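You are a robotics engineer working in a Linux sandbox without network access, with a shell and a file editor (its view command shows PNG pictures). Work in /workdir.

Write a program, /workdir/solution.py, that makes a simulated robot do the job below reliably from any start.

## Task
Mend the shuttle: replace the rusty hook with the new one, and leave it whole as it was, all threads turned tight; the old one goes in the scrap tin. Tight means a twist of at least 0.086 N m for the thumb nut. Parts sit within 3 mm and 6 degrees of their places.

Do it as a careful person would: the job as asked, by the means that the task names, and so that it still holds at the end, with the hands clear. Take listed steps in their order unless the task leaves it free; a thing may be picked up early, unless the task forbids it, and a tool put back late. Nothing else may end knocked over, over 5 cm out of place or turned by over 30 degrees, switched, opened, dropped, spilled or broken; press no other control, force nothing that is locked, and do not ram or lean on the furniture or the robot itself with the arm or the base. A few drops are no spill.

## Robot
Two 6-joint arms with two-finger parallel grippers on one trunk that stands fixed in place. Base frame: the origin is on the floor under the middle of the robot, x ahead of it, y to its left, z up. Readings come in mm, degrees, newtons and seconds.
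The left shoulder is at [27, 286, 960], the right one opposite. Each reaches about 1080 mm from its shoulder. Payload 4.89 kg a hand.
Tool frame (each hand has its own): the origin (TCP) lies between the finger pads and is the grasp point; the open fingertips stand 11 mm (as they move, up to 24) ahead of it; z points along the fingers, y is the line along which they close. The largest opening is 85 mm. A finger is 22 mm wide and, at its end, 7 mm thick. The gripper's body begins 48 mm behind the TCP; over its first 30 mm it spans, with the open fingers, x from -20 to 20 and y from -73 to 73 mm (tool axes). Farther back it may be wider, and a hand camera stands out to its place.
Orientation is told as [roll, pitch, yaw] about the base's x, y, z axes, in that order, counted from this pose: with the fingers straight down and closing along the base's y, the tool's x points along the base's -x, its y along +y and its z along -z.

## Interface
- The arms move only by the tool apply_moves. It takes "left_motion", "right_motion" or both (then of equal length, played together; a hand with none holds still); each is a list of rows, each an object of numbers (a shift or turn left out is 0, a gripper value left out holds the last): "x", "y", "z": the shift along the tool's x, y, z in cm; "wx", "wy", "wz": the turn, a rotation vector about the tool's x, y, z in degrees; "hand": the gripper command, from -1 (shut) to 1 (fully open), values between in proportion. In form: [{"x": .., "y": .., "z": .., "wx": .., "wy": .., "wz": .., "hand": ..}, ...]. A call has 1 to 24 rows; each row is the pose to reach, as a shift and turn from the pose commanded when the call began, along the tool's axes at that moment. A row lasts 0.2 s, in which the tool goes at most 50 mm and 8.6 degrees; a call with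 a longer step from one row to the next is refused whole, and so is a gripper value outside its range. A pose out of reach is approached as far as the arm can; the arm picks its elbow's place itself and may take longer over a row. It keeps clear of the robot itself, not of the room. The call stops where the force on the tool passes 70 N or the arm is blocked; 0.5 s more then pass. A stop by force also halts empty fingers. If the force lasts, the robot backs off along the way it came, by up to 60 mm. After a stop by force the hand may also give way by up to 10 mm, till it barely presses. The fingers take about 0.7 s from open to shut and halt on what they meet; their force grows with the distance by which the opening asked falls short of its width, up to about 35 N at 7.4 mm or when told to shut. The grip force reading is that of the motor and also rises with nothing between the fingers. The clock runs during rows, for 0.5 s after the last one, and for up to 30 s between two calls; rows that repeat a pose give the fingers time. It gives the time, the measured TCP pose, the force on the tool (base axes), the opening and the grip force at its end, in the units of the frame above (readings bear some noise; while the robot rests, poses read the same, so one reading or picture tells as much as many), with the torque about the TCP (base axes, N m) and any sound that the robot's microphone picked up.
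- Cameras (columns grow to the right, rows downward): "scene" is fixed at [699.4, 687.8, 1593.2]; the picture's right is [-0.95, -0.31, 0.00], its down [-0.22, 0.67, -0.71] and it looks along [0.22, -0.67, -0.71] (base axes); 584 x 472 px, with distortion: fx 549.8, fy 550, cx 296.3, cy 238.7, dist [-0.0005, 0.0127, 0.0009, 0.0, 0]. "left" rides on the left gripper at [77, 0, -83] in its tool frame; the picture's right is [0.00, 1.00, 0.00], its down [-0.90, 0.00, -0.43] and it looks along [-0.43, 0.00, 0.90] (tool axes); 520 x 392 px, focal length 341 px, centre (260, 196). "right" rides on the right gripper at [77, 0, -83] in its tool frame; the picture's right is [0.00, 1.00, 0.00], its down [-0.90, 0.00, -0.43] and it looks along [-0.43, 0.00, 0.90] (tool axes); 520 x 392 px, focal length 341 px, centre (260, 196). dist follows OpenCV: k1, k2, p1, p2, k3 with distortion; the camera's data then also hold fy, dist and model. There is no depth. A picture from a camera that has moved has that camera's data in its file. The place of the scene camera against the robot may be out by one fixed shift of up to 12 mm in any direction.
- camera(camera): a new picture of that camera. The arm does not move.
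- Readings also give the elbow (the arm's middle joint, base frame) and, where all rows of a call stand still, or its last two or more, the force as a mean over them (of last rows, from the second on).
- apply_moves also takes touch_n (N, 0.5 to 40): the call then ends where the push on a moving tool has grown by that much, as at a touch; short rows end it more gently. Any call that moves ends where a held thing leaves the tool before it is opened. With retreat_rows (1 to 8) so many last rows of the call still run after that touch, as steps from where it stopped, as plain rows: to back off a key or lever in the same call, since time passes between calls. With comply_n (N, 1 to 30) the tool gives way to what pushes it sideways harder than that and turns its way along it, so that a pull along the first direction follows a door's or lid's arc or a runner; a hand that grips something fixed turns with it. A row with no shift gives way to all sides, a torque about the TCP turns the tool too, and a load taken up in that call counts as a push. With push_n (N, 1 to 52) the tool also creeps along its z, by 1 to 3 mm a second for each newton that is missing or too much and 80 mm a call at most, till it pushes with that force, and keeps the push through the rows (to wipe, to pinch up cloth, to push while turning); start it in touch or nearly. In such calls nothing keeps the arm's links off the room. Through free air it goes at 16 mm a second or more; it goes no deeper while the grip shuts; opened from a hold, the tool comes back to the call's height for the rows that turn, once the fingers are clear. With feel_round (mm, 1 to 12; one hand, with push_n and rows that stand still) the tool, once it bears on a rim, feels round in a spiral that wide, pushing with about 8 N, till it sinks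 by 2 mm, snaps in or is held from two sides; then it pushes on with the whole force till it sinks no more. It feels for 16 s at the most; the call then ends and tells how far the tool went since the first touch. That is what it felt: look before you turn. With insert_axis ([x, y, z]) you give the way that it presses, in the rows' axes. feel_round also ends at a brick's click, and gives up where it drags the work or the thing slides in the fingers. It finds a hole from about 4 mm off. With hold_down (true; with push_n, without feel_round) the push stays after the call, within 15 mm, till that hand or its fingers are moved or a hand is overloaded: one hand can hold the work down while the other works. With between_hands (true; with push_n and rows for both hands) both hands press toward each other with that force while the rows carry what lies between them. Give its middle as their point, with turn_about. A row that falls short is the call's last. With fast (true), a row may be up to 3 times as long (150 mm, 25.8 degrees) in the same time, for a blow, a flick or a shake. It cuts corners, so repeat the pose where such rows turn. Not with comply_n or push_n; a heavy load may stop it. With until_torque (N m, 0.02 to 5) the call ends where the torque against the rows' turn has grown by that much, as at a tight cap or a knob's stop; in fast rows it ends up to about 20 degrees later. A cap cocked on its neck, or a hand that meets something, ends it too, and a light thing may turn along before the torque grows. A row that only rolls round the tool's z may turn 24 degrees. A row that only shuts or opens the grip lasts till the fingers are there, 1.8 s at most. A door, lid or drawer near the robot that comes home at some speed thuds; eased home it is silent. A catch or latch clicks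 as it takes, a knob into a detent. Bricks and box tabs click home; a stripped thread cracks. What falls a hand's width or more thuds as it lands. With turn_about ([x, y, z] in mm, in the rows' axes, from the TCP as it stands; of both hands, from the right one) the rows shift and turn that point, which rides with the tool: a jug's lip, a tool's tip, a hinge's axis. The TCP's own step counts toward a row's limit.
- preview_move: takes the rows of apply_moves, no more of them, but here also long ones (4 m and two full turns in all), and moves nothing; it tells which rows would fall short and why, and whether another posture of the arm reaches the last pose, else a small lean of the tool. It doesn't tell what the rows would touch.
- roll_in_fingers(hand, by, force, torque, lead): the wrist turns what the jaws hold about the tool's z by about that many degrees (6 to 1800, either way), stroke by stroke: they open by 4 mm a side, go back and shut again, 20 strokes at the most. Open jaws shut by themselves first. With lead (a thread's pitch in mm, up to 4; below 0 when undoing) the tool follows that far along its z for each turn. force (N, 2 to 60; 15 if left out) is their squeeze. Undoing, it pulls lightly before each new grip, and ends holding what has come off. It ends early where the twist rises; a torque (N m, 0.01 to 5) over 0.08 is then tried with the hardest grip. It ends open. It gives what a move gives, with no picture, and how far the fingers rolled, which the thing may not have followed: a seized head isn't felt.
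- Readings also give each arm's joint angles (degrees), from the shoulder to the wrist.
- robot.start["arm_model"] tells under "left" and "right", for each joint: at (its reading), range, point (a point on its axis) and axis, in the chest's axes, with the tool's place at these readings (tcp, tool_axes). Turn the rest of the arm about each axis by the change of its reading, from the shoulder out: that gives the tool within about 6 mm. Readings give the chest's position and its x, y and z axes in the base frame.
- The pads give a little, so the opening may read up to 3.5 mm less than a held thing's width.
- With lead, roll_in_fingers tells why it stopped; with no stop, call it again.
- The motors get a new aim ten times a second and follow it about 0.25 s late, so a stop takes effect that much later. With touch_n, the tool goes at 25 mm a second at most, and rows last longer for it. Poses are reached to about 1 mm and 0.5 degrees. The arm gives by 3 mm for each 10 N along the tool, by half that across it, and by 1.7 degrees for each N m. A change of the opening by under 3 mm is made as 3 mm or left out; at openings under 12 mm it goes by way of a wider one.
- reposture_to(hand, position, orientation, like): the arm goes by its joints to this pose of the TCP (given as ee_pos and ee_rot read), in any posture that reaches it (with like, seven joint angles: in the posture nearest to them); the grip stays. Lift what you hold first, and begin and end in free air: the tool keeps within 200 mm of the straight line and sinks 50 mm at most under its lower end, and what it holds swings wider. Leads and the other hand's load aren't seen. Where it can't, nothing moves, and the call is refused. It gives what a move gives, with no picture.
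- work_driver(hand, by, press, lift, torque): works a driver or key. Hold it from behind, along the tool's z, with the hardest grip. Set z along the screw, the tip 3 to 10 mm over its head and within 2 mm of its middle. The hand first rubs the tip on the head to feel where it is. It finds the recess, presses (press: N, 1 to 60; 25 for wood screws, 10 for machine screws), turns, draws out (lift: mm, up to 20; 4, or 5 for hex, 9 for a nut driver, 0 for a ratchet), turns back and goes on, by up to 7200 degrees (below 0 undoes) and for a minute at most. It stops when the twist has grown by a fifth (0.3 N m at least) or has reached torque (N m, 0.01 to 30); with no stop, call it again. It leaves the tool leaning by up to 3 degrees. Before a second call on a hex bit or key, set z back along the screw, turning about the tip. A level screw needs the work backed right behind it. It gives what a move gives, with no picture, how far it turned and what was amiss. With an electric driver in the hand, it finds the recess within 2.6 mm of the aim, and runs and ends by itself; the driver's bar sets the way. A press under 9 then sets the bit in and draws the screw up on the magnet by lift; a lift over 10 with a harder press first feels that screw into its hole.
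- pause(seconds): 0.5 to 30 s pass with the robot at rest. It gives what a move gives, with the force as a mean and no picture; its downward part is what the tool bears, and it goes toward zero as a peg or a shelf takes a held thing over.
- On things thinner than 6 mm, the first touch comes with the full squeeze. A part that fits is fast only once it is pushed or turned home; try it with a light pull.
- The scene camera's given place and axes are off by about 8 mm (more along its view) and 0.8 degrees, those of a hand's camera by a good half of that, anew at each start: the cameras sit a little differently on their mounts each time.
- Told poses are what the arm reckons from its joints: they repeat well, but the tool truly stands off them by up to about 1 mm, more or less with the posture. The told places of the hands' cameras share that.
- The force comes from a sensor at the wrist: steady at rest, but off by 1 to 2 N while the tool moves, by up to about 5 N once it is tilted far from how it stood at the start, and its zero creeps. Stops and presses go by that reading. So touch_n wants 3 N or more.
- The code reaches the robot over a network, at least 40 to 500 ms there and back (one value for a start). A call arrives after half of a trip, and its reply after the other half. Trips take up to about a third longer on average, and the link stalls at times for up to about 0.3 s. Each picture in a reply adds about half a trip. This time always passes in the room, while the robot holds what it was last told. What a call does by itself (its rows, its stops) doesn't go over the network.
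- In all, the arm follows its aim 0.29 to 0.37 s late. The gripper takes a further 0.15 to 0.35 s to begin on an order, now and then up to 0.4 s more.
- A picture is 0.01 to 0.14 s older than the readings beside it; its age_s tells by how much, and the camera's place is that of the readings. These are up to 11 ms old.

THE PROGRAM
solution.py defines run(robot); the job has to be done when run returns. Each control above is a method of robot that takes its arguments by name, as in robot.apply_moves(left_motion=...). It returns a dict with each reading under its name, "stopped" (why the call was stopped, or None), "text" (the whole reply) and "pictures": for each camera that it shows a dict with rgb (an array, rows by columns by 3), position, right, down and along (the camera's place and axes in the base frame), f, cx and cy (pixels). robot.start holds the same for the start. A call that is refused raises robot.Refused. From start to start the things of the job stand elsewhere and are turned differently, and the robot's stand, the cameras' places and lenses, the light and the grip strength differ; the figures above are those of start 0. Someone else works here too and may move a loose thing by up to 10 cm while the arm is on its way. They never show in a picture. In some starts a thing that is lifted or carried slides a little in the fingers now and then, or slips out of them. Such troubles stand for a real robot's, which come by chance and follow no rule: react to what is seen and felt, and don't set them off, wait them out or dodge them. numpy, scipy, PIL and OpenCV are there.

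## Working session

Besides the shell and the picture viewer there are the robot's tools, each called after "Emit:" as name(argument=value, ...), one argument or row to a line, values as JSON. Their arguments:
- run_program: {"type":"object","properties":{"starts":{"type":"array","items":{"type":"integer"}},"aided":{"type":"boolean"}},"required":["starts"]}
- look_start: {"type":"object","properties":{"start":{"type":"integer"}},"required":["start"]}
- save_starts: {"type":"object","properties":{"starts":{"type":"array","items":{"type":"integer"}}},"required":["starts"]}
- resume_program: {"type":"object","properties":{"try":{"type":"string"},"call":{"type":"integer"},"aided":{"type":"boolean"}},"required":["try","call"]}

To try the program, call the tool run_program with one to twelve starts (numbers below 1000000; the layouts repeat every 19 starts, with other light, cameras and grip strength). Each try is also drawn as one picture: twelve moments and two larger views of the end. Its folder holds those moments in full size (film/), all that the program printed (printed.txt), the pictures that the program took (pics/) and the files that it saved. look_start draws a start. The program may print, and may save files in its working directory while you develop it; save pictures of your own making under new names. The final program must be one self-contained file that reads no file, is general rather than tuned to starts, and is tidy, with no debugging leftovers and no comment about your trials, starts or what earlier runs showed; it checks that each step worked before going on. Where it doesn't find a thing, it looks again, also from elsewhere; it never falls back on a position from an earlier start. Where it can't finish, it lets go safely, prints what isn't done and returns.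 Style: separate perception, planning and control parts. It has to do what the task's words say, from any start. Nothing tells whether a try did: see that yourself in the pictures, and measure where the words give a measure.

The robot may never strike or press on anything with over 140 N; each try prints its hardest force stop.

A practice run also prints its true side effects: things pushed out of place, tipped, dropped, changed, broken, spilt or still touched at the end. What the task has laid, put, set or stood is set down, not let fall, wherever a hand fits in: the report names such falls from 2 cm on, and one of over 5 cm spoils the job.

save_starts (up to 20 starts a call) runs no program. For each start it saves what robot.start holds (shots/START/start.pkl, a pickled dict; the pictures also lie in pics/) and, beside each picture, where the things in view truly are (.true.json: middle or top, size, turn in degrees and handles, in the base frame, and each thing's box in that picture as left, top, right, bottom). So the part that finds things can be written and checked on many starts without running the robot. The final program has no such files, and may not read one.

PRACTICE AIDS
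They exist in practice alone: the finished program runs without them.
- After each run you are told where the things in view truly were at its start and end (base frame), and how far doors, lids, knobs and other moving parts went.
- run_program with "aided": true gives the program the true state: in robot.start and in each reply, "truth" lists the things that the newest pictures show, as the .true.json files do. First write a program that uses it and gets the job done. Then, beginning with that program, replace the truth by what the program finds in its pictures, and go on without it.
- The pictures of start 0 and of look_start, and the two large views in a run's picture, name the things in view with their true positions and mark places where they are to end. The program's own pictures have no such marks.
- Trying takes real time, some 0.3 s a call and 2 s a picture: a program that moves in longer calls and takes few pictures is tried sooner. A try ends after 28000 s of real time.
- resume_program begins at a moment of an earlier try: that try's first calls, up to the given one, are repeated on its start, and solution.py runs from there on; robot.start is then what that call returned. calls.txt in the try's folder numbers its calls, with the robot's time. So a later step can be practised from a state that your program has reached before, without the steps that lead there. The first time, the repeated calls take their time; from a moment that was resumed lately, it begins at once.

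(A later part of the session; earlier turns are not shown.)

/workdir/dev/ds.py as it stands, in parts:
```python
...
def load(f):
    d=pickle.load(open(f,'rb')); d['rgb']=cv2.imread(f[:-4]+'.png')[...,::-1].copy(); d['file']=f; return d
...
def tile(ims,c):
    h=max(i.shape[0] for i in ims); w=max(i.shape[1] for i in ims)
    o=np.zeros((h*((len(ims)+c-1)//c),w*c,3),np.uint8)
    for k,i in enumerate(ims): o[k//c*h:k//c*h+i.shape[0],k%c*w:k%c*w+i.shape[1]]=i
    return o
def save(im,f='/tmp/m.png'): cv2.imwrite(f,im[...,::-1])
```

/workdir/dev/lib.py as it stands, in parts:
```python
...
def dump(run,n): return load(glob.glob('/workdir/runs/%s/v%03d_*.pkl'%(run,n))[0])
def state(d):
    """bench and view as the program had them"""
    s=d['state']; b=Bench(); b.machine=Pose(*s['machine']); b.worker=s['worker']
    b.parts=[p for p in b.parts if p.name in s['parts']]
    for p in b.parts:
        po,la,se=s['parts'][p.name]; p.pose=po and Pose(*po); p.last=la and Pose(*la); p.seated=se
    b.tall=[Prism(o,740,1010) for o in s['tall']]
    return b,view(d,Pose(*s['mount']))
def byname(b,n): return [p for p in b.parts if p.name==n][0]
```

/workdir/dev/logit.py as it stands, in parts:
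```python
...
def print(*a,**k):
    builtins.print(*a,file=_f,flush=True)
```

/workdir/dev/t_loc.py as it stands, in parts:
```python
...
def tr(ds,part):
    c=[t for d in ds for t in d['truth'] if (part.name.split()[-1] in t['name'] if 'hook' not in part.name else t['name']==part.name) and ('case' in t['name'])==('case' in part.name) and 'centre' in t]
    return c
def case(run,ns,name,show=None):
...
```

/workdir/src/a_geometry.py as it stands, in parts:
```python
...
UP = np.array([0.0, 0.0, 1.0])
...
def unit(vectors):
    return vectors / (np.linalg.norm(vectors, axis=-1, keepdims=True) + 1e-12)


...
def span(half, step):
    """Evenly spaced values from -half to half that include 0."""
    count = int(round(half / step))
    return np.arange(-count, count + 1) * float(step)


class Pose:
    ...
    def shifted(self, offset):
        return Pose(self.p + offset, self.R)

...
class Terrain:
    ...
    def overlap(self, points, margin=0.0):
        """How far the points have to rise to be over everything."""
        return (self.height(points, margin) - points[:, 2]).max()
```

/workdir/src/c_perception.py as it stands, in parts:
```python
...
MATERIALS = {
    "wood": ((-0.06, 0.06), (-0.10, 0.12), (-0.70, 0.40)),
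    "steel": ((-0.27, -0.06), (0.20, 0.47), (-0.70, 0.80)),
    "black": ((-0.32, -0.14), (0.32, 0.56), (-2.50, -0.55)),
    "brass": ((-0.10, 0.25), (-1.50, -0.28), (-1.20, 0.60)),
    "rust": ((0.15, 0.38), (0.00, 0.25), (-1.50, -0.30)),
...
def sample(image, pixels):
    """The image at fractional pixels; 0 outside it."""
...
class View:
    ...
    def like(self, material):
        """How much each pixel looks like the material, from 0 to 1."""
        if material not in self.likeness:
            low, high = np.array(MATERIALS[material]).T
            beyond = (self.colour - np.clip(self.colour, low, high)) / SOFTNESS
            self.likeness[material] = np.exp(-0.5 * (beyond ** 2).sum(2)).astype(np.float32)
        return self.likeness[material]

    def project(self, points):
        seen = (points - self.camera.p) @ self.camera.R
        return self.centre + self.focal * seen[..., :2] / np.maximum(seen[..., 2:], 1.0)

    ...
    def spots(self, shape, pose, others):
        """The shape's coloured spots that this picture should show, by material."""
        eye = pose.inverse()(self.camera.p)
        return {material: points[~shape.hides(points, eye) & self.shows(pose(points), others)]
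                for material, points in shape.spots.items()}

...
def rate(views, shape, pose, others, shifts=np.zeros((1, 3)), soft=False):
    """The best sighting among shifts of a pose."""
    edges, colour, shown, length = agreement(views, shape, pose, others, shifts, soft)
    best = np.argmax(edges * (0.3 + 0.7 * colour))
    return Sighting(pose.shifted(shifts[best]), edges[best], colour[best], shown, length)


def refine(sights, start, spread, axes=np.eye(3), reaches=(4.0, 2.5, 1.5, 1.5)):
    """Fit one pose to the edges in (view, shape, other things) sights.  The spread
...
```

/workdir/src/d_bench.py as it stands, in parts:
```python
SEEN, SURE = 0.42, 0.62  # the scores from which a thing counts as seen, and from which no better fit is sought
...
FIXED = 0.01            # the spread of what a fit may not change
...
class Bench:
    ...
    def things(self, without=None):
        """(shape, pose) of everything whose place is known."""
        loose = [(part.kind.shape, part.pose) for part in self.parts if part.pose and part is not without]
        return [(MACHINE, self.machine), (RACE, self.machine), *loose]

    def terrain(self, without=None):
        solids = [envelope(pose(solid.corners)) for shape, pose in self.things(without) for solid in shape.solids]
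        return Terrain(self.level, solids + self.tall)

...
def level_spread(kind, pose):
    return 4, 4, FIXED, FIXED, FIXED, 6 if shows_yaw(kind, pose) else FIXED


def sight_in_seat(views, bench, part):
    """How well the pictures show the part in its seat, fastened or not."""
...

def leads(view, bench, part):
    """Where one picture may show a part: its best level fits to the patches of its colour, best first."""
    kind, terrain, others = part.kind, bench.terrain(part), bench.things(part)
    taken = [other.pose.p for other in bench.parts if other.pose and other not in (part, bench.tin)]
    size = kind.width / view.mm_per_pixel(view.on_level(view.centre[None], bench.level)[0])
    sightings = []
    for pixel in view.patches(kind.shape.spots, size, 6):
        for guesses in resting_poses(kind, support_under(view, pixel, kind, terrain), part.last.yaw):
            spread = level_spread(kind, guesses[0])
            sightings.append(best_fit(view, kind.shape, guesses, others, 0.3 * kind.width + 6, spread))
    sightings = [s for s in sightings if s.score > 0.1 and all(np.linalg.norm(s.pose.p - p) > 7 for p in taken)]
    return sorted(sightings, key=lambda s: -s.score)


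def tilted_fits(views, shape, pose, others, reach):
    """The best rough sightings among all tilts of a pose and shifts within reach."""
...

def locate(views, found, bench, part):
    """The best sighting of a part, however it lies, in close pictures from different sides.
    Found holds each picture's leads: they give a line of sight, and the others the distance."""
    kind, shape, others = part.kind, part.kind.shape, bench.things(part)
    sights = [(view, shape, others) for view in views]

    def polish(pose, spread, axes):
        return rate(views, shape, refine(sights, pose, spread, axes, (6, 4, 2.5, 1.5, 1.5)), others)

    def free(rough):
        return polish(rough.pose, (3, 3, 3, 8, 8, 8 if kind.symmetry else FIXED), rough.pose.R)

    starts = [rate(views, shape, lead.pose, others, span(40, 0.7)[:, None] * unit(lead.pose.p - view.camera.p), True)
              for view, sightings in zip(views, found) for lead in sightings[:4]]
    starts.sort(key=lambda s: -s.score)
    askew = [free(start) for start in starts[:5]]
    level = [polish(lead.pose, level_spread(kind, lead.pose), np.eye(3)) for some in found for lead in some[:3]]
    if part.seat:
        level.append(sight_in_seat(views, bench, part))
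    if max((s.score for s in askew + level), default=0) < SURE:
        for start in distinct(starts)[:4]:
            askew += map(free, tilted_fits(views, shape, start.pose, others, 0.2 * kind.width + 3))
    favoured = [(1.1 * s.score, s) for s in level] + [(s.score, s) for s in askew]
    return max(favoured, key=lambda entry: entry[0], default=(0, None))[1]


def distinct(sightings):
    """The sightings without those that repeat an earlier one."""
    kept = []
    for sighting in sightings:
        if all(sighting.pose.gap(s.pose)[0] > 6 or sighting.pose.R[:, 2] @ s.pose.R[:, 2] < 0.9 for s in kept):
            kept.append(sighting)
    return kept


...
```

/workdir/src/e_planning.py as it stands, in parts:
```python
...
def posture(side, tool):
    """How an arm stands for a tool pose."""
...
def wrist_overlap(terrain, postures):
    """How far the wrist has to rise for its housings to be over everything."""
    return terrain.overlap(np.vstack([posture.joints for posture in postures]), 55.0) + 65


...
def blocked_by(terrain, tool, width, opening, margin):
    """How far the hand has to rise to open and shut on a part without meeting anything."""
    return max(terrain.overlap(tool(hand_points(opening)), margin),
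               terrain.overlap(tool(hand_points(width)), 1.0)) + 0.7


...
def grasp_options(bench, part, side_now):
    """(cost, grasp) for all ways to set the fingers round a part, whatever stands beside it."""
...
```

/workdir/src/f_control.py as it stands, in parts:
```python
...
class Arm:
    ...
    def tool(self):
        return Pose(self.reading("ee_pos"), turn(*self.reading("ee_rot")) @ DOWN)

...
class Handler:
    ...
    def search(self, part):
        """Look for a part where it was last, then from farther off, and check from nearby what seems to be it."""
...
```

View /tmp/m.png

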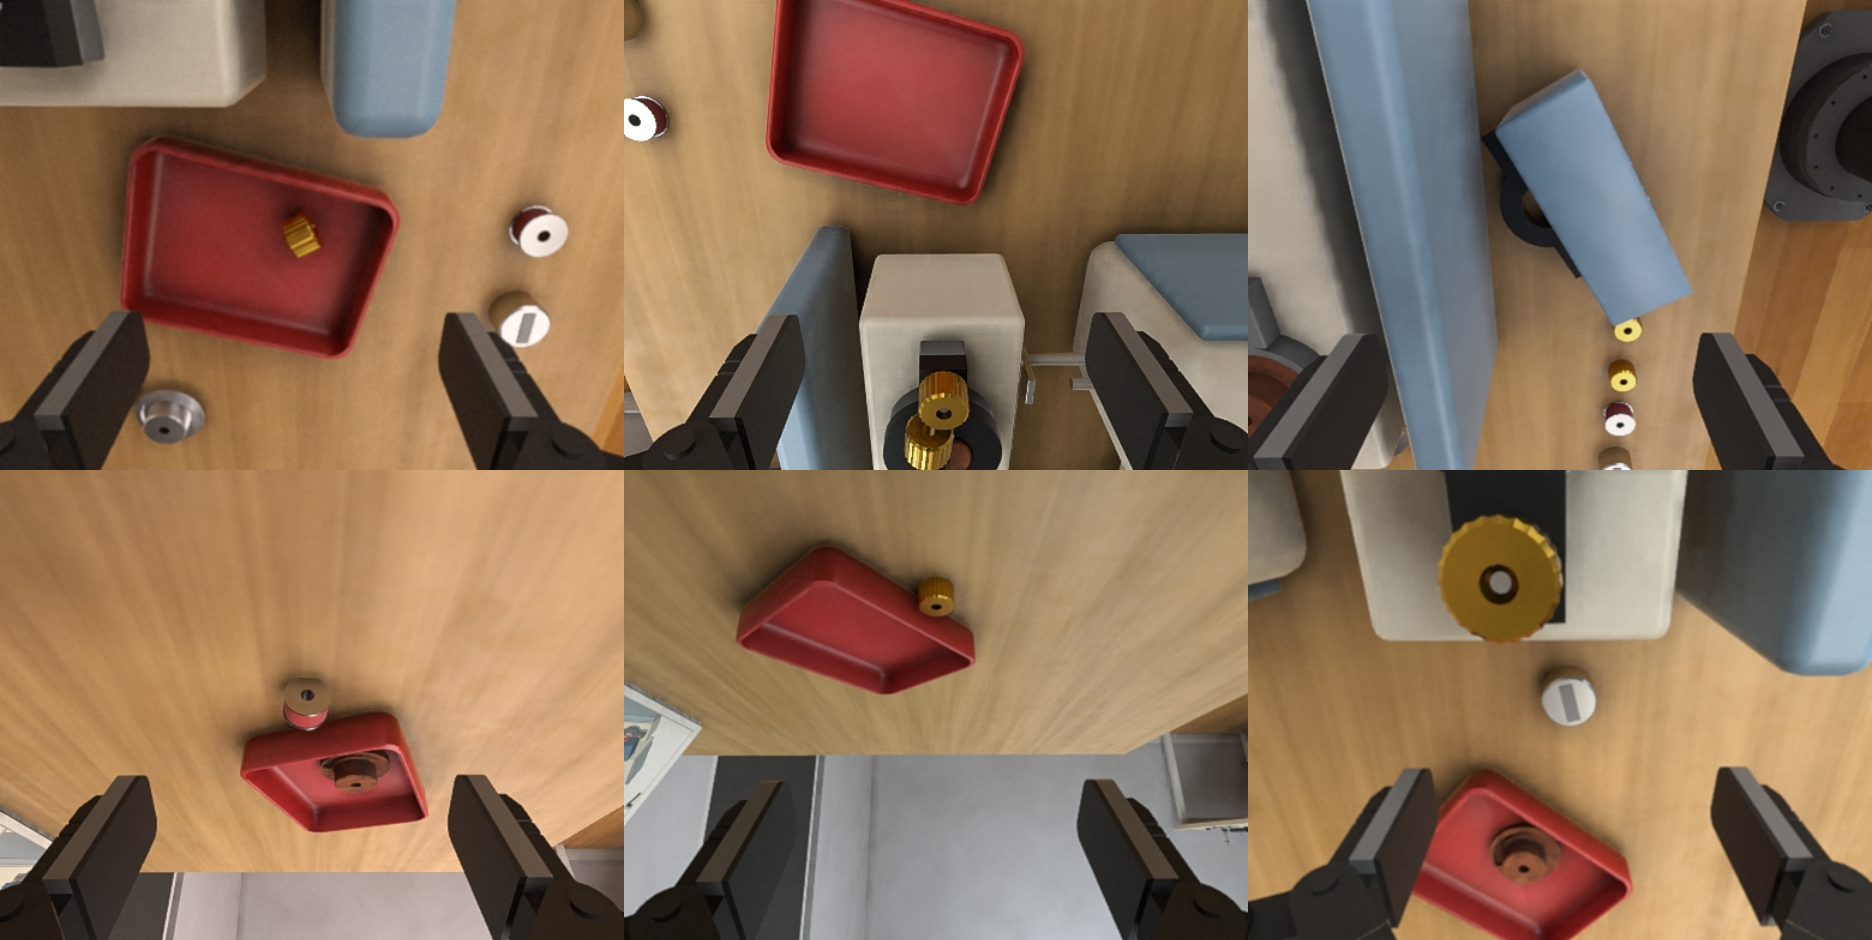

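```bash
cd /workdir; cat > /tmp/t.py <<'E'
exec(open('/workdir/dev/t_why.py').read().split("if __name__")[0])
b,v=state(dump('021_start9',42)); p=byname(b,'outer thumb nut'); T=b.terrain(p)
print([t.outline for t in b.tall])
seen=set()
for cost,g in sorted(grasp_options(b,p,'right'),key=lambda o:o[0]):
    po=posture(g.side,g.tool); key=(g.side,tuple(np.round(po.angles)))
    if key in seen or g.width<15: continue
    seen.add(key); hi=posture(g.side,g.tool.shifted(UP*150))
    print(g.side,np.round(po.angles),round(cost),'st',round(po.stretch),round(hi.stretch),'head',round(po.heading),'wr',round(wrist_overlap(T,[po])),'bl',round(blocked_by(T,g.tool,g.width,g.opening,3),1))
E
python /tmp/t.py | sort -k1,1 -k4 | head -70
```

```text
       [ 996.,  548.],
       [ 996.,  564.],
       [1004.,  412.],
       [1004.,  436.],
       [1008.,  188.],
       [1008.,  440.],
       [1012.,  112.],
       [1016.,  444.],
       [1016.,  584.],
       [1020.,   24.],
       [1028.,  448.],
       [1056.,  456.],
       [1116.,  472.],
       [1136.,  472.],
       [1168.,  660.],
       [1188.,  548.],
       [1200.,  556.],
       [1268.,  612.],
       [1288., -136.],
       [1340.,  744.],
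       [1360.,  688.]]), array([[1396.,  448.],
       [1384., -184.],
       [1396., -184.]])]
[array([[1360.,  744.],
left [ -36.   32. -104.] 51 st 946 964 head -26 wr -15 bl 90.0
left [ -39.   39. -110.] 51 st 960 976 head -28 wr 6 bl 89.4
left [ 30.   7. 101.] 116 st 835 858 head -15 wr -152 bl 21.9
left [ 31.  13. 105.] 36 st 815 837 head -13 wr -148 bl 16.3
left [ 32.  19. 108.] 38 st 795 816 head -12 wr -133 bl 9.4
left [ 33.  26. 113.] 42 st 773 791 head -10 wr -120 bl 9.4
left [ 36.  32. 118.] 44 st 750 765 head -8 wr -103 bl 9.4
left [ 39.  39. 124.] 44 st 728 738 head -7 wr -82 bl 10.7
left [ 31. -13.  89.] 37 st 897 919 head -21 wr -52 bl 41.5
left [ 32. -19.  86.] 38 st 914 935 head -23 wr -45 bl 56.7
left [ 33. -26.  81.] 42 st 930 950 head -24 wr -32 bl 73.5
left [ 36. -32.  76.] 44 st 946 964 head -26 wr -15 bl 90.0
left [ 39. -39.  70.] 43 st 960 976 head -28 wr 6 bl 100.2
left [-39. -39. -56.] 51 st 728 738 head -7 wr -82 bl 10.7
left [-36. -32. -62.] 52 st 750 765 head -8 wr -103 bl 9.4
left [-33. -26. -67.] 50 st 773 791 head -10 wr -120 bl 9.4
left [-32. -19. -72.] 46 st 795 816 head -12 wr -133 bl 9.4
left [-31. -13. -75.] 45 st 815 837 head -13 wr -148 bl 9.4
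left [-30.  -7. -79.] 47 st 835 858 head -15 wr -152 bl 9.4
left [-30.  -0. -83.] 123 st 856 879 head -17 wr -153 bl 11.0
left [-30.   7. -87.] 124 st 878 902 head -19 wr -57 bl 35.5
left [-31.  13. -91.] 44 st 897 919 head -21 wr -52 bl 41.5
left [-32.  19. -94.] 46 st 914 935 head -23 wr -45 bl 56.7
left [-33.  26. -99.] 50 st 930 950 head -24 wr -32 bl 73.5
left [30. -7. 93.] 39 st 878 902 head -19 wr -57 bl 35.5
left [30.  0. 97.] 116 st 856 879 head -17 wr -153 bl 22.5
right [ -36.   32. -104.] 46 st 801 818 head 9 wr -15 bl 90.0
right [ -39.   39. -110.] 46 st 785 799 head 7 wr 6 bl 89.4
right [ 30.   7. 101.] 111 st 883 906 head 21 wr -108 bl 21.9
right [ 31.  13. 105.] 31 st 894 917 head 23 wr -106 bl 16.3
right [ 32.  19. 108.] 33 st 904 925 head 24 wr -101 bl 9.4
right [ 33.  26. 113.] 37 st 913 933 head 26 wr -92 bl 9.4
right [ 36.  32. 118.] 39 st 921 939 head 28 wr -103 bl 9.4
right [ 39.  39. 124.] 39 st 928 944 head 30 wr -82 bl 10.7
right [ 31. -13.  89.] 32 st 844 867 head 15 wr -52 bl 41.5
right [ 32. -19.  86.] 33 st 831 853 head 13 wr -45 bl 56.7
right [ 33. -26.  81.] 37 st 816 836 head 11 wr -32 bl 73.5
right [ 36. -32.  76.] 39 st 801 818 head 9 wr -15 bl 90.0
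right [ 39. -39.  70.] 38 st 785 799 head 7 wr 6 bl 100.2
right [-39. -39. -56.] 46 st 928 944 head 30 wr -82 bl 10.7
right [-36. -32. -62.] 47 st 921 939 head 28 wr -103 bl 9.4
right [-33. -26. -67.] 45 st 913 933 head 26 wr -92 bl 9.4
right [-32. -19. -72.] 41 st 904 925 head 24 wr -101 bl 9.4
right [-31. -13. -75.] 40 st 894 917 head 23 wr -106 bl 9.4
right [-30.  -7. -79.] 42 st 883 906 head 21 wr -108 bl 9.4
right [-30.  -0. -83.] 118 st 869 893 head 19 wr -107 bl 11.0
```

```bash
cd /workdir; cp -r src src_v2; python - <<'E'
import re
p='src/d_bench.py'; s=open(p).read()
s=s.replace('''def leads(view, bench, part):
    """Where one picture may show a part: its best level fits to the patches of its colour, best first."""
    kind, terrain, others = part.kind, bench.terrain(part), bench.things(part)
    taken = [other.pose.p for other in bench.parts if other.pose and other not in (part, bench.tin)]
''','''def can_rest(terrain, kind, pose):
    """Whether a part could lie like that: neither sunk into something nor afloat."""
    return terrain.overlap(pose(kind.shape.corners), -3.0) < 5.5 and terrain.overlap(pose(kind.points), 3.0) > -4


def leads(view, bench, part):
    """Where one picture may show a part: its best level fits to the patches of its colour, best first."""
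    kind, terrain, others = part.kind, bench.terrain(part), bench.things(part)
    taken = [other.pose.p for other in bench.parts if other.pose and other not in (part, bench.tin)]
''')
old=s[s.index('def locate(views'):s.index('def distinct(')]
new='''def locate(views, found, bench, part):
    """The best sighting of a part, however it lies, in close pictures from different sides.
    Found holds each picture's leads: they give a line of sight, and the others the distance."""
    kind, shape, others, terrain = part.kind, part.kind.shape, bench.things(part), bench.terrain(part)
    sights = [(view, shape, others) for view in views]

    def polished(sightings, free):
        for rough in sightings:
            spread = (3, 3, 3, 8, 8, 8 if kind.symmetry else FIXED) if free else level_spread(kind, rough.pose)
            pose = refine(sights, rough.pose, spread, rough.pose.R if free else np.eye(3), (6, 4, 2.5, 1.5, 1.5))
            if can_rest(terrain, kind, pose):
                yield rate(views, shape, pose, others)

    starts = [rate(views, shape, lead.pose, others, span(40, 0.7)[:, None] * unit(lead.pose.p - view.camera.p), True)
              for view, sightings in zip(views, found) for lead in sightings[:5]]
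    starts = distinct(sorted(starts, key=lambda s: -s.score))
    askew = list(polished(starts[:6], True))
    level = list(polished([lead for sightings in found for lead in sightings[:4]], False))
    if part.seat:
        level.append(sight_in_seat(views, bench, part))
    if max((s.score for s in askew + level), default=0) < SURE:
        for start in starts[:4]:
            askew += polished(tilted_fits(views, shape, start.pose, others, 0.2 * kind.width + 3), True)
    favoured = [(1.1 * s.score, s) for s in level] + [(s.score, s) for s in askew]
    return max(favoured, key=lambda entry: entry[0], default=(0, None))[1]


'''
s=s.replace(old,new)
open(p,'w').write(s)
E
cat > dev/t_loc2.py <<'E'
exec(open('/workdir/dev/t_loc.py').read().split("if __name__")[0])
import re,sys
def cases():
    for f in sorted(glob.glob('/workdir/runs/02*/log.txt')):
        run=f.split('/')[3]
        for l in open(f):
            m=re.match(r'>> (LANDED|EXTRA) ([a-z ]+?) [\(\[].* views (\d+) (\d+)',l)
            if m and int(m[4])>int(m[3]): yield run,m[1],m[2],int(m[3]),int(m[4]),'found True' in l
if __name__=='__main__':
    k,K_=int(sys.argv[1]),int(sys.argv[2])
    for i,(run,w,name,a,b_,ok) in enumerate(cases()):
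        if i%K_!=k or (len(sys.argv)>3 and ok and b_==a+1): continue
        print(w,ok,end=' '); b,p,r,vs=case(run,(a,a+1),name)
        if b_>a+1 and not (r and r.score>SURE): print('     ',end=''); case(run,(a,a+1,a+2),name)
E
export OMP_NUM_THREADS=1; (python dev/t_loc2.py 0 2 > /tmp/l0.txt 2>&1 &  python dev/t_loc2.py 1 2 > /tmp/l1.txt 2>&1; wait); cat /tmp/l0.txt /tmp/l1.txt | sed -e 's/array//g' -e 's/  */ /g' -e 's/021_start/s/' | cut -c1-170
```

```text
Still running in the background as job /tmp/bash_jobs.1000/d54fde047374 (pid 5825).
```

```bash
cat /tmp/bash_jobs.1000/d54fde047374/stdout | awk '{print}' | python -c "
import sys,re
for l in sys.stdin:
    m=re.search(r'err \[(.*?)\] t(\d+) sc ([\d.]+)',l)
    good=m and max(abs(float(x)) for x in m[1].split())<2.6 and float(m[3])>0.62
    if not good: print(l.rstrip())
"; grep -c . /tmp/l0.txt /tmp/l1.txt
```

```text
EXTRA False 020_start2 (39, 40) outer thumb nut true (([-44., 198., 8.]), 90) got err [-0.5 0.4 1.3] t90 sc 0.54 e0.56 c0.96 sh1.00 0+4s
 020_start2 (39, 40, 41) outer thumb nut true (([-44., 198., 8.]), 90) got err [-0.3 0.5 1.3] t90 sc 0.58 e0.60 c0.95 sh1.00 1+6s
LANDED True s12 (12, 13) cover true (([-123., -45., 29.]), 90) got err [ 0.5 0.3 -0.3] t90 sc 0.53 e0.76 c0.57 sh0.85 28+18s
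 s12 (12, 13, 14) cover true (([-123., -45., 29.]), 90) got err [ 0.5 -0.3 -0.3] t90 sc 0.53 e0.80 c0.51 sh0.93 48+26s
LANDED True s12 (26, 27) bobbin true (([ -0., -0., 115.]), 0) got err [0.3 0.1 0.5] t0 sc 0.61 e0.83 c0.62 sh2.00 1+4s
 s12 (26, 27, 28) bobbin true (([ -0., -0., 115.]), 0) got err [ 0.3 -0.1 0.5] t0 sc 0.60 e0.82 c0.63 sh2.00 2+6s
EXTRA False s12 (61, 62) race ring true (([-105., -41., 6.]), 175) got err [-156.3 -26.4 -1.6] t0 sc 0.00 e0.23 c0.81 sh0.00 6+5s
 s12 (61, 62, 63) race ring true (([-105., -41., 6.]), 175) got err [ 0.1 -0.3 1.8] t7 sc 0.16 e0.27 c0.43 sh1.00 11+11s
EXTRA False s12 (67, 68) rusty hook true (([ 2., 15., 117.]), 45) got err [0.5 0.3 1.5] t46 sc 0.58 e0.59 c0.98 sh1.00 0+7s
 s12 (67, 68, 69) rusty hook true (([ 2., 15., 117.]), 45) got err [0.5 0.4 1.8] t46 sc 0.62 e0.65 c0.93 sh1.00 0+11s
EXTRA False s12 (137, 138) bobbin true (([ 12., 289., 9.]), 90) got err [0. 0.5 0.8] t91 sc 0.43 e0.65 c0.51 sh1.00 1+5s
 s12 (137, 138, 139) bobbin true (([ 12., 289., 9.]), 90) got err [-0. 0.5 0.9] t90 sc 0.37 e0.62 c0.42 sh1.00 3+7s
LANDED True s13 (63, 64) race ring true (([ 2., -0., 112.]), 12) got err [ 2.3 0.5 -2. ] t8 sc 0.50 e0.50 c1.00 sh0.98 8+4s
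 s13 (63, 64, 65) race ring true (([ 2., -0., 112.]), 12) got err [0.3 0.5 1.5] t9 sc 0.53 e0.54 c0.98 sh0.99 12+15s
LANDED True s13 (164, 165) bobbin true (([ -2., -1., 114.]), 0) got err [1.8 1.3 2.5] t163 sc 0.62 e0.83 c0.63 sh0.92 1+5s
 s13 (164, 165, 166) bobbin true (([ -2., -1., 114.]), 0) got err [0.5 0.3 0.8] t0 sc 0.54 e0.73 c0.63 sh1.00 2+8s
LANDED True s14 (24, 25) bobbin true (([ 0., -0., 116.]), 0) got err [-0.6 -0.2 -0.6] t0 sc 0.60 e0.84 c0.60 sh2.00 1+0s
 s14 (24, 25, 26) bobbin true (([ 0., -0., 116.]), 0) got err [-0.6 -0.2 -0.6] t0 sc 0.59 e0.82 c0.60 sh2.00 2+7s
LANDED True s16 (12, 13) cover true (([ 0., -0., 111.]), 0) got err [ 0.3 0.7 -0.1] t0 sc 0.61 e0.65 c0.91 sh2.00 55+16s
 s16 (12, 13, 14) cover true (([ 0., -0., 111.]), 0) got err [ 0.2 -0.5 -0.1] t0 sc 0.61 e0.69 c0.83 sh2.00 100+27s
LANDED False s16 (32, 33) inner thumb nut true (([ -6., 20., 115.]), 90) got err [ 6.1 18.1 -1.6] t0 sc 0.66 e0.75 c0.82 sh0.99 2+1s
LANDED False s16 (39, 40) outer thumb nut true (([-45., 120., 12.]), 90) got err [ 0.6 1.4 -0.3] t151 sc 0.27 e0.45 c0.42 sh0.95 1+4s
 s16 (39, 40, 41) outer thumb nut true (([-45., 120., 12.]), 90) got err [-0.4 0.3 0.8] t90 sc 0.25 e0.55 c0.22 sh1.00 2+6s
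EXTRA False s16 (92, 93) bobbin true (([-18., 41., 9.]), 90) got err [-2.2 17.1 86.3] t151 sc 0.32 e0.43 c0.62 sh0.87 2+5s
LANDED True s17 (43, 44) race ring true (([-31., -0., 98.]), 42) got err [-0.1 0.1 -0.1] t42 sc 0.58 e0.59 c0.97 sh0.94 7+10s
 s17 (43, 44, 45) race ring true (([-31., -0., 98.]), 42) got err [-0.2 -0.1 0.2] t43 sc 0.57 e0.60 c0.95 sh1.00 9+14s
LANDED False s18 (104, 105) bobbin case true (([-12., 106., 9.]), 0) got err [ 114.2 -147.4 113.6] t90 sc 0.37 e0.37 c1.00 sh1.00 6+4s
 s18 (104, 105, 106) bobbin case true (([-12., 106., 9.]), 0) got err [-52.5 -60.5 72.1] t90 sc 0.58 e0.62 c1.00 sh0.47 9+5s
LANDED True s3 (23, 24) bobbin true (([ -0., -1., 115.]), 0) got err [-0.5 1.2 0.4] t0 sc 0.60 e0.82 c0.61 sh2.00 1+0s
 s3 (23, 24, 25) bobbin true (([ -0., -1., 115.]), 0) got err [-0.5 1.1 0.4] t0 sc 0.60 e0.80 c0.63 sh2.00 2+6s
LANDED True s6 (29, 30) inner thumb nut true (([-24., 109., 7.]), 0) got err [-0.7 -0.1 -1.7] t0 sc 0.45 e0.52 c0.80 sh0.54 1+3s
 s6 (29, 30, 31) inner thumb nut true (([-24., 109., 7.]), 0) got err [ 0.3 -0.5 -1.7] t0 sc 0.50 e0.56 c0.85 sh1.00 2+5s
LANDED False s6 (47, 48) rusty hook true (([-8., 52., 8.]), 0) got err [ 76.8 143.1 5.6] t125 sc 0.18 e0.34 c0.31 sh0.51 0+4s
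 s6 (47, 48, 49) rusty hook true (([-8., 52., 8.]), 0) got err [105.3 144.1 -0.7] t0 sc 0.10 e0.29 c0.14 sh0.42 1+6s
LANDED False s8 (53, 54) rusty hook true (([ 1., -1., 102.]), 0) got err [-1.2 0.7 4.3] t0 sc 0.66 e0.66 c1.00 sh0.98 0+0s
LANDED False s8 (85, 86) inner thumb nut true (([ 49., 257., 7.]), 180) got err [ -45.6 -219.5 107. ] t7 sc 0.61 e0.71 c0.80 sh0.74 1+3s
 s8 (85, 86, 87) inner thumb nut true (([ 49., 257., 7.]), 180) got err [ -45.5 -219.5 106.7] t2 sc 0.59 e0.72 c0.75 sh0.88 1+5s
LANDED False s9 (27, 28) bobbin true (([ -2., 18., 114.]), 7) got err [-0.4 1.2 1.4] t9 sc 0.39 e0.71 c0.67 sh0.35 2+4s
 s9 (27, 28, 29) bobbin true (([ -2., 18., 114.]), 7) got err [ 0.3 -0.3 -0.4] t7 sc 0.49 e0.87 c0.72 sh0.35 4+6s
LANDED True 020_start2 (37, 38) outer thumb nut true (([-44., 198., 8.]), 90) got err [-0.4 0.1 1.3] t90 sc 0.43 e0.49 c0.84 sh1.00 0+2s
LANDED True s11 (43, 44) race ring true (([-41., -1., 107.]), 10) got err [-3.2 -8.1 7.2] t0 sc 0.00 e0.25 c0.82 sh0.00 7+7s
 s11 (43, 44, 45) race ring true (([-41., -1., 107.]), 10) got err [-3.2 -8.1 7.2] t0 sc 0.17 e0.20 c0.77 sh0.79 10+12s
LANDED False s12 (46, 47) race ring true (([-105., -41., 6.]), 175) got err [-164.1 -63.1 -1.6] t0 sc 0.00 e0.36 c1.00 sh0.00 3+5s
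 s12 (46, 47, 48) race ring true (([-105., -41., 6.]), 175) got err [-0.4 -0.2 1.4] t6 sc 0.14 e0.26 c0.32 sh1.00 8+12s
LANDED False s12 (65, 66) rusty hook true (([ 2., 15., 117.]), 45) got err [-1.6 -6.9 -6.5] t135 sc 0.72 e0.74 c0.96 sh0.62 0+7s
LANDED False s12 (130, 131) bobbin true (([ 12., 289., 9.]), 90) got err [ -46.2 -224. 79.1] t92 sc 0.11 e0.19 c0.38 sh0.98 3+5s
 s12 (130, 131, 132) bobbin true (([ 12., 289., 9.]), 90) got err [ -45.2 -225.8 82.9] t92 sc 0.09 e0.16 c0.38 sh0.96 4+6s
LANDED True s13 (12, 13) cover true (([ 0., -0., 109.]), 0) got err [0.2 1. 2.2] t0 sc 0.62 e0.65 c0.92 sh2.00 61+15s
LANDED True s13 (31, 32) inner thumb nut true (([ 1., 77., 5.]), 0) got err [0.3 2.2 0.3] t0 sc 0.61 e0.69 c0.84 sh0.77 2+1s
LANDED True s16 (21, 22) bobbin case true (([ 1., 18., 127.]), 4) got err [-0.3 0.4 0.9] t5 sc 0.41 e0.78 c1.00 sh0.27 13+5s
EXTRA False s16 (34, 35) inner thumb nut true (([ -6., 20., 115.]), 90) got err [ 5.9 17.9 -1. ] t2 sc 0.57 e0.67 c0.78 sh0.91 1+4s
 s16 (34, 35, 36) inner thumb nut true (([ -6., 20., 115.]), 90) got err [ 5.9 17.8 -0.9] t1 sc 0.62 e0.72 c0.81 sh0.89 2+6s
EXTRA False s16 (66, 67) outer thumb nut true (([-45., 120., 12.]), 90) got err [-1. 2.1 -4.5] t24 sc 0.28 e0.39 c0.60 sh0.85 0+3s
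 s16 (66, 67, 68) outer thumb nut true (([-45., 120., 12.]), 90) got err [-0.5 -0.4 -2.7] t0 sc 0.25 e0.36 c0.55 sh1.00 1+5s
LANDED False s16 (85, 86) bobbin true (([-18., 41., 9.]), 90) got err [ 54.3 187.5 2.3] t54 sc 0.31 e0.44 c0.60 sh0.54 1+3s
 s16 (85, 86, 87) bobbin true (([-18., 41., 9.]), 90) got err [ 54.3 187.5 2.3] t54 sc 0.31 e0.44 c0.60 sh0.54 2+5s
LANDED True s18 (90, 91) bobbin true (([ 1., 35., 126.]), 0) got err [-0.5 0.9 -0.9] t0 sc 0.58 e0.71 c0.74 sh1.00 1+0s
 s18 (90, 91, 92) bobbin true (([ 1., 35., 126.]), 0) got err [-0.6 0.9 -0.9] t0 sc 0.57 e0.72 c0.70 sh1.00 2+8s
LANDED True s3 (43, 44) race ring true (([ -2., -2., 114.]), 12) got err [ 1.2 2.4 -3.1] t13 sc 0.58 e0.58 c1.00 sh0.91 8+8s
EXTRA False s6 (50, 51) rusty hook true (([-8., 52., 8.]), 0) got err [ 7.9 -51. 93.3] t0 sc 0.01 e0.02 c0.00 sh0.62 0+4s
EXTRA False s8 (88, 89) inner thumb nut true (([ 49., 257., 7.]), 180) got err [-0.6 1.6 -1.7] t0 sc 0.57 e0.67 c0.78 sh1.00 0+3s
 s8 (88, 89, 90) inner thumb nut true (([ 49., 257., 7.]), 180) got err [-0.9 1.1 -0.9] t2 sc 0.46 e0.59 c0.68 sh1.00 0+6s
EXTRA False s9 (30, 31) bobbin true (([ -2., 18., 114.]), 7) got err [112.9 117.4 -88.1] t83 sc 0.27 e0.34 c0.71 sh0.73 1+3s
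 s9 (30, 31, 32) bobbin true (([ -2., 18., 114.]), 7) got err [112.9 117.4 -88.1] t83 sc 0.27 e0.34 c0.71 sh0.73 2+4s
LANDED True s9 (39, 40) outer thumb nut true (([-2., 97., 8.]), 90) got err [-0.7 0.1 1.1] t90 sc 0.41 e0.47 c0.81 sh0.54 1+3s
 s9 (39, 40, 41) outer thumb nut true (([-2., 97., 8.]), 90) got err [ 0.1 -0.1 -0.9] t90 sc 0.49 e0.53 c0.89 sh1.00 2+5s
/tmp/l0.txt:68
/tmp/l1.txt:63
```

```bash
cd /workdir; cat > /tmp/t.py <<'E'
exec(open('/workdir/dev/t_loc.py').read().split("if __name__")[0])
import collections
acc=collections.defaultdict(list)
for run in sorted(glob.glob('/workdir/runs/021_*')):
    run=run.split('/')[-1]
    for f in sorted(glob.glob('/workdir/runs/%s/v*_[as]*.pkl'%run))[::2]:
        d=load(f)
        if d['tag'] not in('approach','set_down'): continue
        b,v=state(d)
        for p in b.parts:
            if not p.pose or p is b.tin or np.linalg.norm(p.pose.p-v.tool.p)>130: continue
            c=[t for t in tr([d],p) if np.linalg.norm(p.pose.p-t['centre'])<2.5]
            if not c: continue
            for m,pts in v.spots(p.kind.shape,p.pose,b.things(p)).items():
                if len(pts):
                    px=v.project(p.pose(pts)); acc[p.name.split()[-1] if 'hook' not in p.name else p.name,m].append(np.c_[sample(v.colour,px),sample(v.like(m),px)])
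for k,a in acc.items():
    a=np.vstack(a); print(k,len(a),'like %.2f'%a[:,3].mean(),MATERIALS[k[1]]); print(np.percentile(a[:,:3],[3,15,50,85,97],axis=0).T)
ims=[]
for run,ns,name in (('021_start16',(39,40,41),'outer thumb nut'),('021_start12',(137,138,139),'bobbin')):
    b,p,r,vs=case(run,ns,name,ims)
    for v in vs:
        for m,pts in v.spots(p.kind.shape,r.pose,b.things(p)).items(): print(m,sample(v.colour,v.project(r.pose(pts))).round(2).tolist())
save(tile(ims,3))
E
python /tmp/t.py
```

```text
('cover', 'blue') 320 like 0.83 ((-0.55, -0.31), (0.46, 0.68), (-0.8, 0.6))
[[-0.44 -0.42 -0.37 -0.3  -0.21]
 [ 0.34  0.4   0.45  0.5   0.52]
 [-0.21 -0.07  0.08  0.24  0.37]]
('case', 'steel') 538 like 1.00 ((-0.27, -0.06), (0.2, 0.47), (-0.7, 0.8))
[[-0.25 -0.23 -0.21 -0.18 -0.16]
 [ 0.29  0.34  0.38  0.4   0.43]
 [-0.35 -0.17  0.17  0.52  0.65]]
('bobbin', 'steel') 342 like 1.00 ((-0.27, -0.06), (0.2, 0.47), (-0.7, 0.8))
[[-0.23 -0.22 -0.2  -0.18 -0.16]
 [ 0.3   0.33  0.36  0.39  0.41]
 [-0.27 -0.13  0.3   0.47  0.57]]
('bobbin', 'red') 218 like 0.45 ((0.48, 1.4), (0.15, 0.6), (-1.5, 0.1))
[[-0.14 -0.04  0.39  0.56  0.65]
 [ 0.1   0.23  0.32  0.36  0.39]
 [-1.12 -0.97 -0.62 -0.05  0.23]]
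('nut', 'brass') 2156 like 0.84 ((-0.1, 0.25), (-1.5, -0.28), (-1.2, 0.6))
[[-0.06  0.02  0.06  0.14  0.27]
 [-0.97 -0.79 -0.66 -0.26  0.03]
 [-1.34 -0.94 -0.59 -0.2  -0.01]]
('ring', 'black') 769 like 0.90 ((-0.32, -0.14), (0.32, 0.56), (-2.5, -0.55))
[[-0.26 -0.24 -0.21 -0.17 -0.02]
 [-0.03  0.31  0.37  0.41  0.44]
 [-1.77 -1.48 -1.28 -0.93 -0.44]]
('rusty hook', 'rust') 450 like 0.95 ((0.15, 0.38), (0.0, 0.25), (-1.5, -0.3))
[[ 0.04  0.21  0.25  0.28  0.3 ]
 [-0.01  0.01  0.05  0.1   0.26]
 [-1.17 -0.83 -0.67 -0.55 -0.32]]
('new hook', 'steel') 95 like 0.99 ((-0.27, -0.06), (0.2, 0.47), (-0.7, 0.8))
[[-0.23 -0.21 -0.2  -0.19 -0.18]
 [ 0.34  0.35  0.37  0.39  0.41]
 [-0.62 -0.43 -0.01  0.22  0.33]]
021_start16 (39, 40, 41) outer thumb nut true (array([-45., 120.,  12.]), 90) got err [-0.4  0.3  0.8] t90 sc 0.25 e0.55 c0.22 sh1.00 2+6s
brass [[1.2200000286102295, -0.5899999737739563, -1.5399999618530273], [1.2699999809265137, -0.7900000214576721, -1.6200000047683716], [1.100000023841858, -0.8899999856948853, -1.5700000524520874], [0.8500000238418579, -0.8100000023841858, -1.440000057220459], [1.1399999856948853, -0.7699999809265137, -1.6299999952316284], [1.2400000095367432, -0.5099999904632568, -1.649999976158142], [1.2899999618530273, -0.44999998807907104, -1.7300000190734863], [1.1100000143051147, -0.25, -1.5800000429153442], [1.090000033378601, -0.2199999988079071, -1.590000033378601], [1.090000033378601, -0.25999999046325684, -1.440000057220459], [0.3700000047683716, -0.36000001430511475, -0.6899999976158142], [0.11999999731779099, -0.7699999809265137, -0.5600000023841858], [0.12999999523162842, -0.8299999833106995, -0.6600000262260437], [0.36000001430511475, -0.7200000286102295, -0.9399999976158142], [0.8500000238418579, -0.3799999952316284, -1.4900000095367432]]
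brass [[1.1100000143051147, -0.7200000286102295, -1.5499999523162842], [1.059999942779541, -0.7799999713897705, -1.4900000095367432], [0.8799999952316284, -0.8199999928474426, -1.440000057220459], [1.0499999523162842, -0.8199999928474426, -1.559999942779541], [1.1399999856948853, -0.8500000238418579, -1.6100000143051147], [1.1200000047683716, -0.5299999713897705, -1.5299999713897705], [1.1200000047683716, -0.3199999928474426, -1.5399999618530273], [1.0, -0.10000000149011612, -1.5], [1.0399999618530273, -0.1599999964237213, -1.4700000286102295], [1.0800000429153442, -0.36000001430511475, -1.4800000190734863], [0.7400000095367432, -0.09000000357627869, -1.0199999809265137], [0.33000001311302185, -0.699999988079071, -0.7900000214576721], [0.10000000149011612, -0.7099999785423279, -0.5099999904632568], [0.10999999940395355, -0.6499999761581421, -0.5], [0.25999999046325684, -0.3799999952316284, -0.6000000238418579]]
brass [[0.8500000238418579, -0.5600000023841858, -1.309999942779541], [0.5600000023841858, -0.6800000071525574, -1.1399999856948853], [0.28999999165534973, -0.5600000023841858, -0.7699999809265137], [0.41999998688697815, -0.46000000834465027, -0.8899999856948853], [0.7599999904632568, -0.2800000011920929, -1.3700000047683716], [0.5, -0.550000011920929, -1.2200000286102295], [0.33000001311302185, -0.4699999988079071, -0.8500000238418579], [0.28999999165534973, -0.3400000035762787, -0.7200000286102295], [0.4399999976158142, -0.4099999964237213, -0.9900000095367432], [0.4099999964237213, -0.41999998688697815, -0.949999988079071], [0.38999998569488525, -0.5699999928474426, -0.9700000286102295], [0.44999998807907104, -0.6100000143051147, -1.1200000047683716], [0.6100000143051147, -0.6200000047683716, -1.3799999952316284], [0.7799999713897705, -0.23999999463558197, -1.3200000524520874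], [1.0299999713897705, -0.4300000071525574, -1.440000057220459], [0.07000000029802322, -0.5899999737739563, -0.4699999988079071], [0.05999999865889549, -0.949999988079071, -0.6000000238418579], [0.17000000178813934, -0.8500000238418579, -0.9100000262260437], [0.44999998807907104, -0.41999998688697815, -1.1100000143051147], [1.0199999809265137, -0.11999999731779099, -1.3799999952316284]]
021_start12 (137, 138, 139) bobbin true (array([ 12., 289.,   9.]), 90) got err [-0.   0.5  0.9] t90 sc 0.37 e0.62 c0.42 sh1.00 3+7s
steel [[0.019999999552965164, -0.009999999776482582, -0.38999998569488525], [0.019999999552965164, -0.009999999776482582, -0.3700000047683716], [0.019999999552965164, -0.019999999552965164, -0.3499999940395355], [0.019999999552965164, -0.019999999552965164, -0.33000001311302185], [0.019999999552965164, -0.009999999776482582, -0.33000001311302185], [0.019999999552965164, -0.009999999776482582, -0.3199999928474426], [0.019999999552965164, -0.019999999552965164, -0.36000001430511475], [0.019999999552965164, -0.009999999776482582, -0.5400000214576721], [0.019999999552965164, 0.009999999776482582, -0.6299999952316284], [0.019999999552965164, -0.0, -0.5199999809265137]]
red [[0.27000001072883606, 0.03999999910593033, -0.699999988079071], [0.550000011920929, 0.33000001311302185, -0.5199999809265137], [0.6000000238418579, 0.3499999940395355, -0.3100000023841858], [0.5600000023841858, 0.3700000047683716, -0.18000000715255737], [0.38999998569488525, 0.3700000047683716, -0.10999999940395355], [0.15000000596046448, 0.10999999940395355, -0.5]]
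steel [[-0.10000000149011612, 0.25, -0.029999999329447746], [-0.07000000029802322, 0.17000000178813934, 0.03999999910593033], [-0.07999999821186066, 0.18000000715255737, 0.07000000029802322], [-0.09000000357627869, 0.20999999344348907, 0.029999999329447746], [-0.15000000596046448, 0.3199999928474426, 0.1599999964237213], [-0.12999999523162842, 0.3100000023841858, -0.07999999821186066], [-0.10000000149011612, 0.25999999046325684, -0.33000001311302185], [-0.03999999910593033, 0.15000000596046448, -0.5400000214576721], [-0.10000000149011612, 0.25, -0.33000001311302185], [-0.10999999940395355, 0.27000001072883606, -0.11999999731779099]]
red [[0.17000000178813934, 0.1599999964237213, -0.07000000029802322], [0.699999988079071, 0.4000000059604645, -0.36000001430511475], [0.7599999904632568, 0.4000000059604645, -0.5099999904632568], [0.6800000071525574, 0.38999998569488525, -0.6399999856948853], [0.5299999713897705, 0.3400000035762787, -1.090000033378601], [0.17000000178813934, 0.09000000357627869, -1.059999942779541]]
steel [[0.07000000029802322, -0.10000000149011612, -0.7300000190734863], [0.05999999865889549, -0.10000000149011612, -0.6399999856948853], [0.05999999865889549, -0.07999999821186066, -0.5799999833106995], [0.05000000074505806, -0.07999999821186066, -0.5600000023841858], [0.05000000074505806, -0.07000000029802322, -0.5400000214576721], [0.03999999910593033, -0.09000000357627869, -0.5600000023841858], [0.05000000074505806, -0.10000000149011612, -0.6600000262260437], [0.05000000074505806, -0.09000000357627869, -0.7699999809265137], [0.03999999910593033, -0.07000000029802322, -0.7599999904632568], [0.05999999865889549, -0.07999999821186066, -0.7699999809265137]]
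red [[0.1599999964237213, 0.1599999964237213, -0.47999998927116394], [0.6800000071525574, 0.3400000035762787, -0.6299999952316284], [0.75, 0.3799999952316284, -0.5199999809265137], [0.7400000095367432, 0.3799999952316284, -0.3700000047683716], [0.6399999856948853, 0.3799999952316284, -0.3400000035762787], [0.2199999988079071, 0.25999999046325684, -0.23000000417232513]]
```

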